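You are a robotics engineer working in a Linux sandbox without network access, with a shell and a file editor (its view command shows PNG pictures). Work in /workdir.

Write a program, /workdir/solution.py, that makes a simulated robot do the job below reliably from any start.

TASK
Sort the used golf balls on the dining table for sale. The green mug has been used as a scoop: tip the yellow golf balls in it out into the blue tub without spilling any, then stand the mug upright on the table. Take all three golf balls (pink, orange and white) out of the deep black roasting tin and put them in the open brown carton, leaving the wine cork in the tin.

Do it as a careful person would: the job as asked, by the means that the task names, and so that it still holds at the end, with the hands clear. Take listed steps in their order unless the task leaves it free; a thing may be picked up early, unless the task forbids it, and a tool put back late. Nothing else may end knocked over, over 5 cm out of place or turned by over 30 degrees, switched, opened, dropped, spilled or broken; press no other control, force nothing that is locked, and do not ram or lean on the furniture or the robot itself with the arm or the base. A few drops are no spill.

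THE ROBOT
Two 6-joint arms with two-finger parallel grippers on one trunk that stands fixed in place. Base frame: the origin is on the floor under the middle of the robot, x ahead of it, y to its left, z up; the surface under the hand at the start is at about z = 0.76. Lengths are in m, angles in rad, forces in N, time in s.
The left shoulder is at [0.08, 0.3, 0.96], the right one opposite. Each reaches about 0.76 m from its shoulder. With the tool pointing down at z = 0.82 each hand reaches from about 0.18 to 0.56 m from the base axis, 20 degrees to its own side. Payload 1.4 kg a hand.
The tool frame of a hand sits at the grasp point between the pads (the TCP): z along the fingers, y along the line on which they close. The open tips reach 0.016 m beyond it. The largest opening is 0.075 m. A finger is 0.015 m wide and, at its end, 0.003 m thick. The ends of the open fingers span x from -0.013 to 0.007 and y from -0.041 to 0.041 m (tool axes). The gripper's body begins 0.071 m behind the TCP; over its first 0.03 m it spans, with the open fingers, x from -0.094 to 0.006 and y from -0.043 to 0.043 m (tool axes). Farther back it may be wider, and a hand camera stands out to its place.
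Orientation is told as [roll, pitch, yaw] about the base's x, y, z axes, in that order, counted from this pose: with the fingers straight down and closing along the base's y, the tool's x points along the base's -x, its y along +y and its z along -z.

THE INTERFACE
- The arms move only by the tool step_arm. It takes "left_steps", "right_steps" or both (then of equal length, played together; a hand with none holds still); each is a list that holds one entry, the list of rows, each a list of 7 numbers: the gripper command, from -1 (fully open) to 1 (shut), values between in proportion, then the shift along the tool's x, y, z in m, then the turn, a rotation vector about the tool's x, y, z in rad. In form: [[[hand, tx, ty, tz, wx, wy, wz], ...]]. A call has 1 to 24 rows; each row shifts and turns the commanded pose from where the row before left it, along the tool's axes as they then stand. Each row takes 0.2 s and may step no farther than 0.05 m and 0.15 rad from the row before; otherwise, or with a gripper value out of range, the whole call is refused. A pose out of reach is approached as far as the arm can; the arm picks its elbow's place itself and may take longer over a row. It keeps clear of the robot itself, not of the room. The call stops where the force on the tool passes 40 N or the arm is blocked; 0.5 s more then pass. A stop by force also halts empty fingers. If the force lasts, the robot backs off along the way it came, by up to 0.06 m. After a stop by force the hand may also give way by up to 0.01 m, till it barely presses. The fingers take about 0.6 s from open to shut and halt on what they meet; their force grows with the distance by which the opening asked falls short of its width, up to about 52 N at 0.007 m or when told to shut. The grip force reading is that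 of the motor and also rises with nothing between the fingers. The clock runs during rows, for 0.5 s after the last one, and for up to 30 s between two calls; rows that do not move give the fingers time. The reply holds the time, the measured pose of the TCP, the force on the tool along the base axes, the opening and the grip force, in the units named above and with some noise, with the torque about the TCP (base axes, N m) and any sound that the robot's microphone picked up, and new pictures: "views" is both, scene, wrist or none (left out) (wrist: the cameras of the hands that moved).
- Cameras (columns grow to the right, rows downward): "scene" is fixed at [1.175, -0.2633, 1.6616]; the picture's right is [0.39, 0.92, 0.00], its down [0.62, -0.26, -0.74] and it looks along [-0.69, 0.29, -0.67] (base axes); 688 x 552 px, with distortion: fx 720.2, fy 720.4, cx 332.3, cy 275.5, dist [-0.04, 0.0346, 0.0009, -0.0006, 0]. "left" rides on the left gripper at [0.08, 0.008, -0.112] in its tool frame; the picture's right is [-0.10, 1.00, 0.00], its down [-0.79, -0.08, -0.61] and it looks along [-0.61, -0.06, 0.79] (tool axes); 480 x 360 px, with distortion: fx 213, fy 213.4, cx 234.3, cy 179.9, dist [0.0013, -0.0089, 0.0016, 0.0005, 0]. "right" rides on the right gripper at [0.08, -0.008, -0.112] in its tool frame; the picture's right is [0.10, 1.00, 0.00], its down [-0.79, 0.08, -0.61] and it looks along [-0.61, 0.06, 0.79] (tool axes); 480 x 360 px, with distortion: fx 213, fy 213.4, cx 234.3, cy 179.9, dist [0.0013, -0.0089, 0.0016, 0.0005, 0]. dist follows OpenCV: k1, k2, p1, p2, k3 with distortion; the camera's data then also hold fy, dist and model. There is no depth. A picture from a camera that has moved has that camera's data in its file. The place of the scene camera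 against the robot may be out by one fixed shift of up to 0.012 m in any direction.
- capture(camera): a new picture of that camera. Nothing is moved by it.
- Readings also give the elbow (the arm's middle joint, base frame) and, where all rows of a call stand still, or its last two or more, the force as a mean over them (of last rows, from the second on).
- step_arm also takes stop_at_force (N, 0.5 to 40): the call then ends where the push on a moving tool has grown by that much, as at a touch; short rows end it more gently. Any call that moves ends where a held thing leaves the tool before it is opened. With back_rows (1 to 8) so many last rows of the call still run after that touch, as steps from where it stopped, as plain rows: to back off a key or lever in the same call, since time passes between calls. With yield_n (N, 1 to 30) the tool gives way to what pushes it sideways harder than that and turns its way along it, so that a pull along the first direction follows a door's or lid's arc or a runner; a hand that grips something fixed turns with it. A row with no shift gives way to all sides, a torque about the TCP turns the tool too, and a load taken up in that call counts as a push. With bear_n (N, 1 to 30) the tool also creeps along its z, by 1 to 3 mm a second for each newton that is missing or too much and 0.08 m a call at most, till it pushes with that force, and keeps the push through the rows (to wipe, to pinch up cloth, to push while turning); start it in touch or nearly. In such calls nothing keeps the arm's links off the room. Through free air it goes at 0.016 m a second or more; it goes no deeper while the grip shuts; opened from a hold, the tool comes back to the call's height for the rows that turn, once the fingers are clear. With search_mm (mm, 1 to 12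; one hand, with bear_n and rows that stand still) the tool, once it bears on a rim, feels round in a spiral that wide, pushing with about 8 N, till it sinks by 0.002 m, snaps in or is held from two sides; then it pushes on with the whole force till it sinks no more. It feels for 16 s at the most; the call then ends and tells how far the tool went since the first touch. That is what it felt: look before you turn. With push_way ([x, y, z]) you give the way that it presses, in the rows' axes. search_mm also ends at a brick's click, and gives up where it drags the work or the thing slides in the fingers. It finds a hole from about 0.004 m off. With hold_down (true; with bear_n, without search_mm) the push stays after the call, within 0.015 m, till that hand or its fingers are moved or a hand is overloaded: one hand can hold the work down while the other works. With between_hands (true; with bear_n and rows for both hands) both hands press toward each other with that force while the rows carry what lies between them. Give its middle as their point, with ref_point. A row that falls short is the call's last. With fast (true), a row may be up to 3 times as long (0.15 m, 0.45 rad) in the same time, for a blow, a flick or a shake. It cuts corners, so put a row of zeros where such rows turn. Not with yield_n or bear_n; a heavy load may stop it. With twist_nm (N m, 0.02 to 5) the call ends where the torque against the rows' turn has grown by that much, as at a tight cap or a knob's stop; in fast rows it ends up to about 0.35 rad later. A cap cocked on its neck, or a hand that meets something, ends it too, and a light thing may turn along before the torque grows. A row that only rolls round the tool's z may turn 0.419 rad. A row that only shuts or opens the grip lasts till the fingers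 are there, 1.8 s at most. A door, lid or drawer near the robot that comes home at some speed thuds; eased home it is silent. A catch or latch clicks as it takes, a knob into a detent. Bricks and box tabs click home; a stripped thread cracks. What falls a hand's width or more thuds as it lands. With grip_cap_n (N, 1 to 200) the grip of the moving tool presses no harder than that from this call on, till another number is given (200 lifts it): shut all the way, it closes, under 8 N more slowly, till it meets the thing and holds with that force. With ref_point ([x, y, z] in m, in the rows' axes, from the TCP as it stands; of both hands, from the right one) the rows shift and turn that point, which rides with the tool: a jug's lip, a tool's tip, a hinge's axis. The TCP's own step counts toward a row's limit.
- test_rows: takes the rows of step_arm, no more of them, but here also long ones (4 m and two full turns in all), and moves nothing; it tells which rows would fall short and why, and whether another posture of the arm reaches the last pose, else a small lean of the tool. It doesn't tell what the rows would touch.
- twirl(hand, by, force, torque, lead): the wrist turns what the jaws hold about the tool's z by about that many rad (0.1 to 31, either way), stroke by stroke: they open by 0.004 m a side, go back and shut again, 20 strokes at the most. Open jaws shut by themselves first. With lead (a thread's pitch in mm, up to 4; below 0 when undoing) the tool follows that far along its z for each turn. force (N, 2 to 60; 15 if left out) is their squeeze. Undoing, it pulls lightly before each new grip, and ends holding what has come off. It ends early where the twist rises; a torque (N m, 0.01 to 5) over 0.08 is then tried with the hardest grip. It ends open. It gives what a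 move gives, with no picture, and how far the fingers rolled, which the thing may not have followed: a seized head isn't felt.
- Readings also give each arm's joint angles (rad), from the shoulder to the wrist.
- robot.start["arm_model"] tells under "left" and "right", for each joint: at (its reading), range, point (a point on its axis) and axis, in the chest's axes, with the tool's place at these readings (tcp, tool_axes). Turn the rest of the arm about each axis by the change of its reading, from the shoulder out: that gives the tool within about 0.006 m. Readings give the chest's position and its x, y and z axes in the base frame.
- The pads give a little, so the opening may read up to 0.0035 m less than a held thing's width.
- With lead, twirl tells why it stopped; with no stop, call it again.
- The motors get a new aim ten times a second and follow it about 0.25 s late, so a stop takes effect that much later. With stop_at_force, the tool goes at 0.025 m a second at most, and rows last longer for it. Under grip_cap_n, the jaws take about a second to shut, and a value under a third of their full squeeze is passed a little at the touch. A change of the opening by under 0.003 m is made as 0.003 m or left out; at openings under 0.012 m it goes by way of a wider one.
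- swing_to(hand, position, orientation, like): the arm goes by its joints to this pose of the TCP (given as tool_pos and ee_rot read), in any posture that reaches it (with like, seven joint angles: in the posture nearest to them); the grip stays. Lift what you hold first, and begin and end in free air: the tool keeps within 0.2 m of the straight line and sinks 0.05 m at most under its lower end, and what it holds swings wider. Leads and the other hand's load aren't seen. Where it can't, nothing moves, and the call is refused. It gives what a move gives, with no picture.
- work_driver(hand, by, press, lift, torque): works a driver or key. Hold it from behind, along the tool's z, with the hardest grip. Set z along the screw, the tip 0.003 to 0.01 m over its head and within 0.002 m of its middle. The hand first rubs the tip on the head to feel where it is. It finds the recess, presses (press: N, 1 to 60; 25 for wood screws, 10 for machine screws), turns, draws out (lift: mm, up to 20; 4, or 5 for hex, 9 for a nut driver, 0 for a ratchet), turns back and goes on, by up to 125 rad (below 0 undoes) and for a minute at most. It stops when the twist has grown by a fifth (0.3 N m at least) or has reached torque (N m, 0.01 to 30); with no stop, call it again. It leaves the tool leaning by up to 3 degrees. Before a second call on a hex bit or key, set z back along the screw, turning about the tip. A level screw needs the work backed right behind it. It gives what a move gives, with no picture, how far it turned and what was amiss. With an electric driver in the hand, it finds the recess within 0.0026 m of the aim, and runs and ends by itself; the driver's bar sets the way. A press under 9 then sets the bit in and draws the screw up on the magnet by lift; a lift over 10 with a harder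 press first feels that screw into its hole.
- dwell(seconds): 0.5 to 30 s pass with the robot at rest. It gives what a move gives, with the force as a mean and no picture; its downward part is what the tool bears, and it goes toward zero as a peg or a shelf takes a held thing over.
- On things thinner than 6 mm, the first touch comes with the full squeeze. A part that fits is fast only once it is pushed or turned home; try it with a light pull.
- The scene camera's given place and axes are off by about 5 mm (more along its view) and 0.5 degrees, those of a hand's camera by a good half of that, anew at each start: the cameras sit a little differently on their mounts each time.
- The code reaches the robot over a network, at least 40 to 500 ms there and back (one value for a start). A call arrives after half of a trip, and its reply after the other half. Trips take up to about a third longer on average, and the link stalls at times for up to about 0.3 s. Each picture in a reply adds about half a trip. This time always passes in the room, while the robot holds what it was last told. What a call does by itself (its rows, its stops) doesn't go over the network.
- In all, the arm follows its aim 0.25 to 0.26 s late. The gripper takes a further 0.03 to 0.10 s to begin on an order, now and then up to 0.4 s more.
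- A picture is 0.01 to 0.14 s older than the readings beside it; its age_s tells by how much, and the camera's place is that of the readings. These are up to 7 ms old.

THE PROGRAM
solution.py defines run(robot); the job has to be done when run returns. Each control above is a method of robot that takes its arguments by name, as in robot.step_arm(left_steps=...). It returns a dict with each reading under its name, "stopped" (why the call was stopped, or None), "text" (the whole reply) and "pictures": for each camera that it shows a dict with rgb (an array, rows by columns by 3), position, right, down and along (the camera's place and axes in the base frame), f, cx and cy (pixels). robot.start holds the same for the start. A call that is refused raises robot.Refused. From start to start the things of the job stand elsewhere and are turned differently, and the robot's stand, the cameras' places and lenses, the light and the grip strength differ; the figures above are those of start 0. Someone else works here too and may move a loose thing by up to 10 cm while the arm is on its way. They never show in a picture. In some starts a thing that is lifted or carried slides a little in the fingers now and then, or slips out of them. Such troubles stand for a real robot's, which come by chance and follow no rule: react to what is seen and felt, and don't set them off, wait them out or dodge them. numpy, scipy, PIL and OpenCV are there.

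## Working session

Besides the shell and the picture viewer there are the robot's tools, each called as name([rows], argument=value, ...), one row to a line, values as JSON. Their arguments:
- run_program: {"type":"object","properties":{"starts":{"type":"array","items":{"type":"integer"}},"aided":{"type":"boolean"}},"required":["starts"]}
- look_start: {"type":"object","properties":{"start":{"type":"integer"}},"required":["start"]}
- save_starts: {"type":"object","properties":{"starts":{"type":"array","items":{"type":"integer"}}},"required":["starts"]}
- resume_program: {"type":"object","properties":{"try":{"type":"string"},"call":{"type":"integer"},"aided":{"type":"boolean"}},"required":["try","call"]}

Start 0 reads:
clock: 0.0
left_tool_pos: [0.3967, 0.3013, 0.8847]
left_ee_rot: [-0.005, 0.0, 0.002]
left_force: [-0.3, -0.2, -0.5]
left_ft_torque: [-0.01, 0.0, 0.01]
left_grip_width: 0.075
left_grip_force: 0.0
left_joint angles: [-0.007, 0.466, 0.0, 1.63, 1.047, 1.566, -0.003]
left_elbow: [0.1991, 0.3011, 1.196]
right_tool_pos: [0.3979, -0.3005, 0.8843]
right_ee_rot: [0.007, -0.003, 0.0]
right_force: [0.2, -0.7, -0.1]
right_ft_torque: [0.0, 0.0, 0.02]
right_grip_width: 0.075
right_grip_force: 0.0
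right_joint angles: [-0.003, 0.468, 0.0, 1.628, 1.042, 1.564, -0.003]
right_elbow: [0.1991, -0.3009, 1.196]
chest position: [-0.0001, -0.0001, 0.96]
chest axes: [[1.0, 0.0, 0.0], [0.0, 1.0, 0.0], [0.0, 0.0, 1.0]]
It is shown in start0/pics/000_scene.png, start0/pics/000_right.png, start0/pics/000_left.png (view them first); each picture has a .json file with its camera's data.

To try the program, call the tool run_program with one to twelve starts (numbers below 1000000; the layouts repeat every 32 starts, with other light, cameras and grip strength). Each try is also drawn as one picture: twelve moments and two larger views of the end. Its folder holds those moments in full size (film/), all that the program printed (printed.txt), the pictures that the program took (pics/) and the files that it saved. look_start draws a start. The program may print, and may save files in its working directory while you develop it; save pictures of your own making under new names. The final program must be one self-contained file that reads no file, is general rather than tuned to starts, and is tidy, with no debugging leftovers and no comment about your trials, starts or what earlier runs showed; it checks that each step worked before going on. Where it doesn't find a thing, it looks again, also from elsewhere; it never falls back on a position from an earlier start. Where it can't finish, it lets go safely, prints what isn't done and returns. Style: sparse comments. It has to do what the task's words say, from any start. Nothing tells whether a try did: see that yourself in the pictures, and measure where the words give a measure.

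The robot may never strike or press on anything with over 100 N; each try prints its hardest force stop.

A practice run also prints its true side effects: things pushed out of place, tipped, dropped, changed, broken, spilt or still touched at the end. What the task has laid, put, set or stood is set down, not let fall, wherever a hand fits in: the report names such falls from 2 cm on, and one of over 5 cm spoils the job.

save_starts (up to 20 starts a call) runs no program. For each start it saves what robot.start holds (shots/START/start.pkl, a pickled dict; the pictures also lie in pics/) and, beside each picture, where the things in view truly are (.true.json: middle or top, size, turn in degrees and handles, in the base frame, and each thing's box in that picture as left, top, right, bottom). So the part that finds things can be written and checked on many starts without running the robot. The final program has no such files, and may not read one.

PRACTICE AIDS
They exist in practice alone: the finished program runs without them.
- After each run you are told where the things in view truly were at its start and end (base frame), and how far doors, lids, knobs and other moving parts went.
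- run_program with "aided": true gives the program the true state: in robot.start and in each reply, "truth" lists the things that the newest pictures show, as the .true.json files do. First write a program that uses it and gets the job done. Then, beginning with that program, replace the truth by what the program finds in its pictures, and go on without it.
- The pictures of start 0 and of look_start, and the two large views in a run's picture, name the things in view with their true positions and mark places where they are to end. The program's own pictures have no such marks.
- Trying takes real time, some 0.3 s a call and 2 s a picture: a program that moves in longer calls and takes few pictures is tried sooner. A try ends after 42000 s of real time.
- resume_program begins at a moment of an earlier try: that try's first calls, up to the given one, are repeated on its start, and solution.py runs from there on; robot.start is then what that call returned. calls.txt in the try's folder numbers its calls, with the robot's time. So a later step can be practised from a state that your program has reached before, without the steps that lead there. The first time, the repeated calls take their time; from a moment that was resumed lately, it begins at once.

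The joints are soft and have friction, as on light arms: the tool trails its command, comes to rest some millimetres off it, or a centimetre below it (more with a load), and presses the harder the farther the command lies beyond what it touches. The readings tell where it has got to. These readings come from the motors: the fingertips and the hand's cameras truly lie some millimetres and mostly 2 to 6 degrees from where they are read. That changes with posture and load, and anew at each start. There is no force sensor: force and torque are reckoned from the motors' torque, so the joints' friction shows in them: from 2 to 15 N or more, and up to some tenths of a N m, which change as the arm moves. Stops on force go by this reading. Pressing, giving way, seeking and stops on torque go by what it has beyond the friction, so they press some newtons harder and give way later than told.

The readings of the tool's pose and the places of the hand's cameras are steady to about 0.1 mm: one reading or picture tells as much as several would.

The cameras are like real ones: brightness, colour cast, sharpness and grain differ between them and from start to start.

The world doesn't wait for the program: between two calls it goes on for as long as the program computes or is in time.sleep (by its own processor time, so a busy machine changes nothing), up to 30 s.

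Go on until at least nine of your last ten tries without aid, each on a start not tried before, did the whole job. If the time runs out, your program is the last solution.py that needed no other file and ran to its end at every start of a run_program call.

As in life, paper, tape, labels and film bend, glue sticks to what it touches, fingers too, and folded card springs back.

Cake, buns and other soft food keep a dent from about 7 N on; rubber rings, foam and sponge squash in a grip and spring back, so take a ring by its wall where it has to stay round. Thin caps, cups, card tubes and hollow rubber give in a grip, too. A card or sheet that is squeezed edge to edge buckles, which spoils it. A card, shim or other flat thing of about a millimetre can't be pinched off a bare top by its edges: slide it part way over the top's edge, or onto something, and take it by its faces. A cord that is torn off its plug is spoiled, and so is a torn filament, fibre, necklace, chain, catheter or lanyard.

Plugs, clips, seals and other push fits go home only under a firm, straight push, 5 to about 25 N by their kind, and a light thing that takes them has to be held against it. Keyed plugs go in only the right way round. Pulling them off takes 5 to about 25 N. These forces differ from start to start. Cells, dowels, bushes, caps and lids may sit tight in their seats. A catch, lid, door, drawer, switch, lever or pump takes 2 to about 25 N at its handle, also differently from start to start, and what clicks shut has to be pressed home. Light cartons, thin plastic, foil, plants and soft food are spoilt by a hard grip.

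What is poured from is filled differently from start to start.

```bash
cd /workdir; ls -laR . | head -50; cat start0/pics/*.json; nproc; python3 -c "import cv2,scipy,numpy;print(cv2.__version__,scipy.__version__,numpy.__version__)"
```

```text
.:
total 16
drwxr-xr-x  4 agent agent 4096 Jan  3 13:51 .
drwxr-xr-x 22 root  root  4096 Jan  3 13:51 ..
drwxr-xr-x  2 agent agent 4096 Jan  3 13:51 pics
drwxr-xr-x  3 agent agent 4096 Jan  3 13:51 start0

./pics:
total 8
drwxr-xr-x 2 agent agent 4096 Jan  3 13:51 .
drwxr-xr-x 4 agent agent 4096 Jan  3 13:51 ..

./start0:
total 12
drwxr-xr-x 3 agent agent 4096 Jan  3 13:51 .
drwxr-xr-x 4 agent agent 4096 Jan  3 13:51 ..
drwxr-xr-x 2 agent agent 4096 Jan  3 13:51 pics

./start0/pics:
total 1052
drwxr-xr-x 2 agent agent   4096 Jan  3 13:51 .
drwxr-xr-x 3 agent agent   4096 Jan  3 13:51 ..
-rw-r--r-- 1 agent agent    277 Jan  1  1970 000_left.json
-rw-r--r-- 1 agent agent 271595 Jan  1  1970 000_left.png
-rw-r--r-- 1 agent agent    274 Jan  1  1970 000_right.json
-rw-r--r-- 1 agent agent 250418 Jan  1  1970 000_right.png
-rw-r--r-- 1 agent agent    273 Jan  1  1970 000_scene.json
-rw-r--r-- 1 agent agent 527274 Jan  1  1970 000_scene.png
{"position": [0.3166, 0.3106, 0.9964], "right": [0.0956, 0.9954, -0.0049], "down": [0.7875, -0.0726, 0.612], "along": [0.6088, -0.0623, -0.7908], "f": 213.0, "cx": 234.3, "cy": 179.9, "fy": 213.4, "dist": [0.0013, -0.0089, 0.0016, 0.0005, 0], "model": "radial", "age_s": 0.094}{"position": [0.317, -0.309, 0.995], "right": [-0.0969, 0.9952, 0.0079], "down": [0.7852, 0.0716, 0.6151], "along": [0.6117, 0.0658, -0.7884], "f": 213.0, "cx": 234.3, "cy": 179.9, "fy": 213.4, "dist": [0.0013, -0.0089, 0.0016, 0.0005, 0], "model": "radial", "age_s": 0.101}{"position": [1.175, -0.2633, 1.6616], "right": [0.388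, 0.9217, 0.0], "down": [0.6164, -0.2595, -0.7434], "along": [-0.6852, 0.2884, -0.6688], "f": 720.2, "cx": 332.3, "cy": 275.5, "fy": 720.4, "dist": [-0.04, 0.0346, 0.0009, -0.0006, 0], "model": "radial", "age_s": 0.081}2
4.12.0 1.16.1 2.3.5
```

View /workdir/start0/pics/000_scene.png

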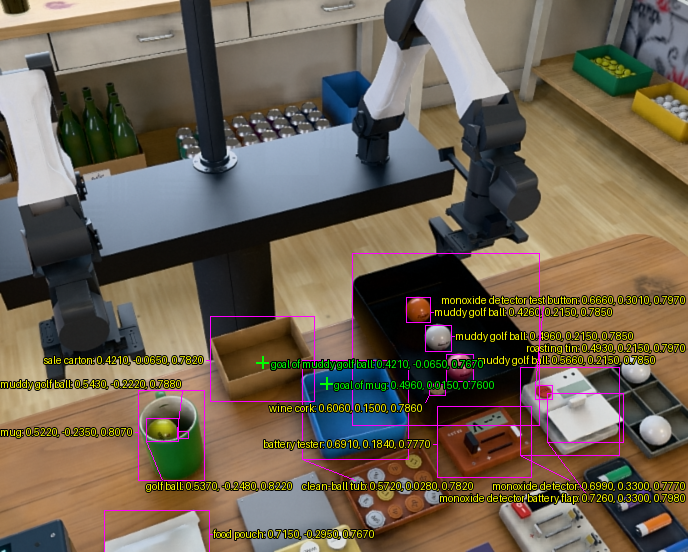

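View /workdir/start0/pics/000_right.png

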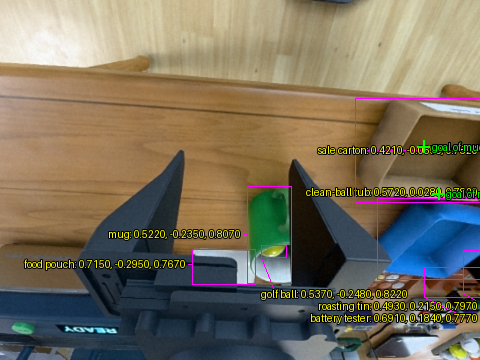

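View /workdir/start0/pics/000_left.png

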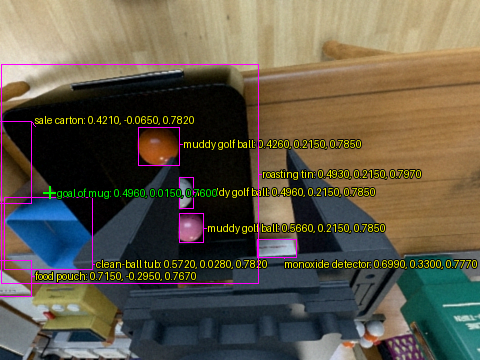

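save_starts(starts=[0,1,2,3,4,5,6,7,8,9,10,11,12,13,14,15,16,17,18,19])

```text
shots/0: start.pkl, pics/000_scene.true.json, pics/000_right.true.json, pics/000_left.true.json
shots/1: start.pkl, pics/000_scene.true.json, pics/000_right.true.json, pics/000_left.true.json
shots/2: start.pkl, pics/000_scene.true.json, pics/000_right.true.json, pics/000_left.true.json
shots/3: start.pkl, pics/000_scene.true.json, pics/000_right.true.json, pics/000_left.true.json
shots/4: start.pkl, pics/000_scene.true.json, pics/000_right.true.json, pics/000_left.true.json
shots/5: start.pkl, pics/000_scene.true.json, pics/000_right.true.json, pics/000_left.true.json
shots/6: start.pkl, pics/000_scene.true.json, pics/000_right.true.json, pics/000_left.true.json
shots/7: start.pkl, pics/000_scene.true.json, pics/000_right.true.json, pics/000_left.true.json
shots/8: start.pkl, pics/000_scene.true.json, pics/000_right.true.json, pics/000_left.true.json
shots/9: start.pkl, pics/000_scene.true.json, pics/000_right.true.json, pics/000_left.true.json
shots/10: start.pkl, pics/000_scene.true.json, pics/000_right.true.json, pics/000_left.true.json
shots/11: start.pkl, pics/000_scene.true.json, pics/000_right.true.json, pics/000_left.true.json
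shots/12: start.pkl, pics/000_scene.true.json, pics/000_right.true.json, pics/000_left.true.json
shots/13: start.pkl, pics/000_scene.true.json, pics/000_right.true.json, pics/000_left.true.json
shots/14: start.pkl, pics/000_scene.true.json, pics/000_right.true.json, pics/000_left.true.json
shots/15: start.pkl, pics/000_scene.true.json, pics/000_right.true.json, pics/000_left.true.json
shots/16: start.pkl, pics/000_scene.true.json, pics/000_right.true.json, pics/000_left.true.json
shots/17: start.pkl, pics/000_scene.true.json, pics/000_right.true.json, pics/000_left.true.json
shots/18: start.pkl, pics/000_scene.true.json, pics/000_right.true.json, pics/000_left.true.json
shots/19: start.pkl, pics/000_scene.true.json, pics/000_right.true.json, pics/000_left.true.json
```

```bash
cd /workdir; ls -R shots/0; cat shots/0/pics/000_scene.true.json; python3 -c "
import pickle
s=pickle.load(open('shots/0/start.pkl','rb'))
for k,v in s.items():
    if k!='pictures': print(k,':',v)
for k,v in s['pictures'].items(): print(k,{a:(b if a!='rgb' else b.shape) for a,b in v.items()})
"
```

```text
shots/0:
pics
start.pkl

shots/0/pics:
000_left.json
000_left.png
000_left.true.json
000_right.json
000_right.png
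000_right.true.json
000_scene.json
000_scene.png
000_scene.true.json
{"time_s": 0.0, "things": [{"name": "mug", "centre": [0.522, -0.235, 0.807], "size": [0.116, 0.078, 0.095], "yaw": 180.0, "tilt": 0, "foot_top_z": [0.76, 0.855], "handles": [[0.469, -0.235, 0.815]], "box": [138, 390, 204, 480]}, {"name": "clean-ball tub", "centre": [0.572, 0.028, 0.782], "size": [0.13, 0.13, 0.045], "yaw": 173.0, "tilt": 0, "foot_top_z": [0.76, 0.805], "box": [302, 360, 408, 459]}, {"name": "muddy golf ball", "centre": [0.543, -0.222, 0.788], "size": [0.043, 0.043, 0.043], "yaw": -77.0, "tilt": 36, "foot_top_z": [0.756, 0.821], "box": [177, 431, 188, 438]}, {"name": "golf ball", "centre": [0.537, -0.248, 0.822], "size": [0.043, 0.043, 0.043], "yaw": 21.0, "tilt": 96, "foot_top_z": [0.79, 0.854], "box": [146, 418, 178, 441]}, {"name": "dining table", "top": [0.496, 0.015, 0.76], "size": [1.1, 0.23], "yaw": -90.0}, {"name": "muddy golf ball", "centre": [0.426, 0.215, 0.785], "size": [0.043, 0.043, 0.043], "yaw": -90.0, "tilt": 0, "foot_top_z": [0.764, 0.807], "box": [406, 297, 430, 322]}, {"name": "sale carton", "centre": [0.421, -0.065, 0.782], "size": [0.14, 0.1, 0.045], "yaw": -90.0, "tilt": 0, "foot_top_z": [0.76, 0.805], "box": [210, 316, 314, 401]}, {"name": "muddy golf ball", "centre": [0.566, 0.215, 0.785], "size": [0.043, 0.043, 0.043], "yaw": -90.0, "tilt": 0, "foot_top_z": [0.764, 0.807], "box": [446, 354, 473, 381]}, {"name": "muddy golf ball", "centre": [0.496, 0.215, 0.785], "size": [0.043, 0.043, 0.043], "yaw": -90.0, "tilt": 0, "foot_top_z": [0.764, 0.807], "box": [425, 325, 451, 351]}, {"name": "roasting tin", "centre": [0.493, 0.215, 0.797], "size": [0.2, 0.286, 0.075], "yaw": -90.0, "tilt": 0, "foot_top_z": [0.76, 0.835], "box": [352, 253, 539, 425]}, {"name": "wine cork",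 "centre": [0.606, 0.15, 0.786], "size": [0.024, 0.024, 0.044], "yaw": -90.0, "tilt": 0, "foot_top_z": [0.764, 0.808], "box": [429, 384, 445, 395]}, {"name": "monoxide detector test button", "centre": [0.666, 0.301, 0.797], "handles": [[0.666, 0.301, 0.8]], "moves": "slides", "axis": [0.0, 0.0, -1.0], "now": -0.0, "shut_open": [0.0, 0.003], "box": [535, 385, 552, 399]}, {"name": "monoxide detector", "centre": [0.699, 0.33, 0.777], "size": [0.1, 0.115, 0.035], "yaw": -90.0, "tilt": 0, "foot_top_z": [0.76, 0.795], "box": [520, 367, 619, 455]}, {"name": "battery tester", "centre": [0.691, 0.184, 0.777], "size": [0.112, 0.08, 0.035], "yaw": -90.0, "tilt": 0, "foot_top_z": [0.76, 0.795], "box": [437, 406, 531, 477]}, {"name": "food pouch", "centre": [0.715, -0.295, 0.767], "corners": [[0.794, -0.355, 0.771], [0.794, -0.236, 0.771], [0.636, -0.235, 0.771], [0.636, -0.354, 0.771]], "top_z": 0.774, "box": [104, 510, 209, 562]}, {"name": "monoxide detector battery flap", "centre": [0.726, 0.33, 0.798], "handles": [[0.707, 0.33, 0.808]], "moves": "turns", "axis": [0.0, 1.0, 0.0], "pivot": [0.757, 0.33, 0.796], "now": -0.0, "shut_open": [0.0, 120.0], "box": [547, 393, 623, 442]}]}stopped : None
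text : clock: 0.0
left_tool_pos: [0.3967, 0.3013, 0.8847]
left_ee_rot: [-0.005, 0.0, 0.002]
left_force: [-0.3, -0.2, -0.5]
left_ft_torque: [-0.01, 0.0, 0.01]
left_grip_width: 0.075
left_grip_force: 0.0
left_joint angles: [-0.007, 0.466, 0.0, 1.63, 1.047, 1.566, -0.003]
left_elbow: [0.1991, 0.3011, 1.196]
right_tool_pos: [0.3979, -0.3005, 0.8843]
right_ee_rot: [0.007, -0.003, 0.0]
right_force: [0.2, -0.7, -0.1]
right_ft_torque: [0.0, 0.0, 0.02]
right_grip_width: 0.075
right_grip_force: 0.0
right_joint angles: [-0.003, 0.468, 0.0, 1.628, 1.042, 1.564, -0.003]
right_elbow: [0.1991, -0.3009, 1.196]
chest position: [-0.0001, -0.0001, 0.96]
chest axes: [[1.0, 0.0, 0.0], [0.0, 1.0, 0.0], [0.0, 0.0, 1.0]]
clock : 0.0
left_tool_pos : [0.3967, 0.3013, 0.8847]
left_ee_rot : [-0.005, 0.0, 0.002]
left_force : [-0.3, -0.2, -0.5]
left_ft_torque : [-0.01, 0.0, 0.01]
left_grip_width : 0.075
left_grip_force : 0.0
left_joint angles : [-0.007, 0.466, 0.0, 1.63, 1.047, 1.566, -0.003]
left_elbow : [0.1991, 0.3011, 1.196]
right_tool_pos : [0.3979, -0.3005, 0.8843]
right_ee_rot : [0.007, -0.003, 0.0]
right_force : [0.2, -0.7, -0.1]
right_ft_torque : [0.0, 0.0, 0.02]
right_grip_width : 0.075
right_grip_force : 0.0
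right_joint angles : [-0.003, 0.468, 0.0, 1.628, 1.042, 1.564, -0.003]
right_elbow : [0.1991, -0.3009, 1.196]
chest position : [-0.0001, -0.0001, 0.96]
chest axes : [[1.0, 0.0, 0.0], [0.0, 1.0, 0.0], [0.0, 0.0, 1.0]]
arm_model : {'left': {'at': [-0.00646, 0.466, 0.0, 1.62961, 1.04667, 1.56486, -0.00401], 'range': [[-2.58309, 3.01942], [-1.53589, 2.05949], [0.0, 0.0], [0.03491, 3.05433], [-1.53589, 1.53589], [0.03491, 3.10669], [-2.05949, 2.05949]], 'point': [[0.06, 0.3, -0.0409], [0.08, 0.3001, 0.0], [0.08, 0.3001, 0.0], [0.1986, 0.3009, 0.2359], [0.4407, 0.3024, 0.165], [0.4801, 0.3027, 0.091], [0.4406, 0.3022, 0.0557]], 'axis': [[0.0, 0.0, -1.0], [-0.0064, 1.0, 0.0], [0.0, 0.0, 0.0], [-0.0064, 1.0, 0.0], [-0.0064, 1.0, 0.0], [1.0, 0.0064, -0.0006], [0.0005, 0.006, 1.0]], 'slides': [False, False, False, False, False, False, False], 'tcp': [0.3966, 0.3013, -0.0752], 'tool_axes': [[-1.0, -0.0024, 0.0006], [-0.0024, 1.0, -0.006], [-0.0005, -0.006, -1.0]]}, 'right': {'at': [-0.00436, 0.4681, 0.0, 1.62892, 1.04144, 1.56364, -0.00419], 'range': [[-2.58309, 3.01942], [-1.53589, 2.05949], [0.0, 0.0], [0.03491, 3.05433], [-1.53589, 1.53589], [0.03491, 3.10669], [-2.05949, 2.05949]], 'point': [[0.06, -0.3, -0.0409], [0.08, -0.3001, 0.0], [0.08, -0.3001, 0.0], [0.1991, -0.3006, 0.2356], [0.4411, -0.3016, 0.1644], [0.4808, -0.3018, 0.0905], [0.4414, -0.3014, 0.0551]], 'axis': [[0.0, 0.0, 1.0], [0.0044, 1.0, 0.0], [0.0, 0.0, 0.0], [0.0044, 1.0, 0.0], [0.0044, 1.0, 0.0], [-1.0, 0.0044, -0.003], [0.003, 0.0071, -1.0]], 'slides': [False, False, False, False, False, False, False], 'tcp': [0.3978, -0.3005, -0.076], 'tool_axes': [[-1.0, 0.0002, -0.003], [0.0002, 1.0, 0.0071], [0.003, 0.0071, -1.0]]}}
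scene {'position': array([ 1.175 , -0.2633,  1.6616]), 'right': array([0.388 , 0.9217, 0.    ]), 'down': array([ 0.6164, -0.2595, -0.7434]), 'along': array([-0.6852,  0.2884, -0.6688]), 'f': 720.2, 'cx': 332.3, 'cy': 275.5, 'fy': 720.4, 'dist': array([-0.04  ,  0.0346,  0.0009, -0.0006,  0.    ]), 'model': 'radial', 'age_s': 0.081, 'rgb': (552, 688, 3)}
right {'position': array([ 0.317, -0.309,  0.995]), 'right': array([-0.0969,  0.9952,  0.0079]), 'down': array([0.7852, 0.0716, 0.6151]), 'along': array([ 0.6117,  0.0658, -0.7884]), 'f': 213.0, 'cx': 234.3, 'cy': 179.9, 'fy': 213.4, 'dist': array([ 0.0013, -0.0089,  0.0016,  0.0005,  0.    ]), 'model': 'radial', 'age_s': 0.101, 'rgb': (360, 480, 3)}
left {'position': array([0.3166, 0.3106, 0.9964]), 'right': array([ 0.0956,  0.9954, -0.0049]), 'down': array([ 0.7875, -0.0726,  0.612 ]), 'along': array([ 0.6088, -0.0623, -0.7908]), 'f': 213.0, 'cx': 234.3, 'cy': 179.9, 'fy': 213.4, 'dist': array([ 0.0013, -0.0089,  0.0016,  0.0005,  0.    ]), 'model': 'radial', 'age_s': 0.094, 'rgb': (360, 480, 3)}
```

save_starts(starts=[20,21,22,23,24,25,26,27,28,29,30,31])

```text
shots/20: start.pkl, pics/000_scene.true.json, pics/000_right.true.json, pics/000_left.true.json
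shots/21: start.pkl, pics/000_scene.true.json, pics/000_right.true.json, pics/000_left.true.json
shots/22: start.pkl, pics/000_scene.true.json, pics/000_right.true.json, pics/000_left.true.json
shots/23: start.pkl, pics/000_scene.true.json, pics/000_right.true.json, pics/000_left.true.json
shots/24: start.pkl, pics/000_scene.true.json, pics/000_right.true.json, pics/000_left.true.json
shots/25: start.pkl, pics/000_scene.true.json, pics/000_right.true.json, pics/000_left.true.json
shots/26: start.pkl, pics/000_scene.true.json, pics/000_right.true.json, pics/000_left.true.json
shots/27: start.pkl, pics/000_scene.true.json, pics/000_right.true.json, pics/000_left.true.json
shots/28: start.pkl, pics/000_scene.true.json, pics/000_right.true.json, pics/000_left.true.json
shots/29: start.pkl, pics/000_scene.true.json, pics/000_right.true.json, pics/000_left.true.json
shots/30: start.pkl, pics/000_scene.true.json, pics/000_right.true.json, pics/000_left.true.json
shots/31: start.pkl, pics/000_scene.true.json, pics/000_right.true.json, pics/000_left.true.json
```

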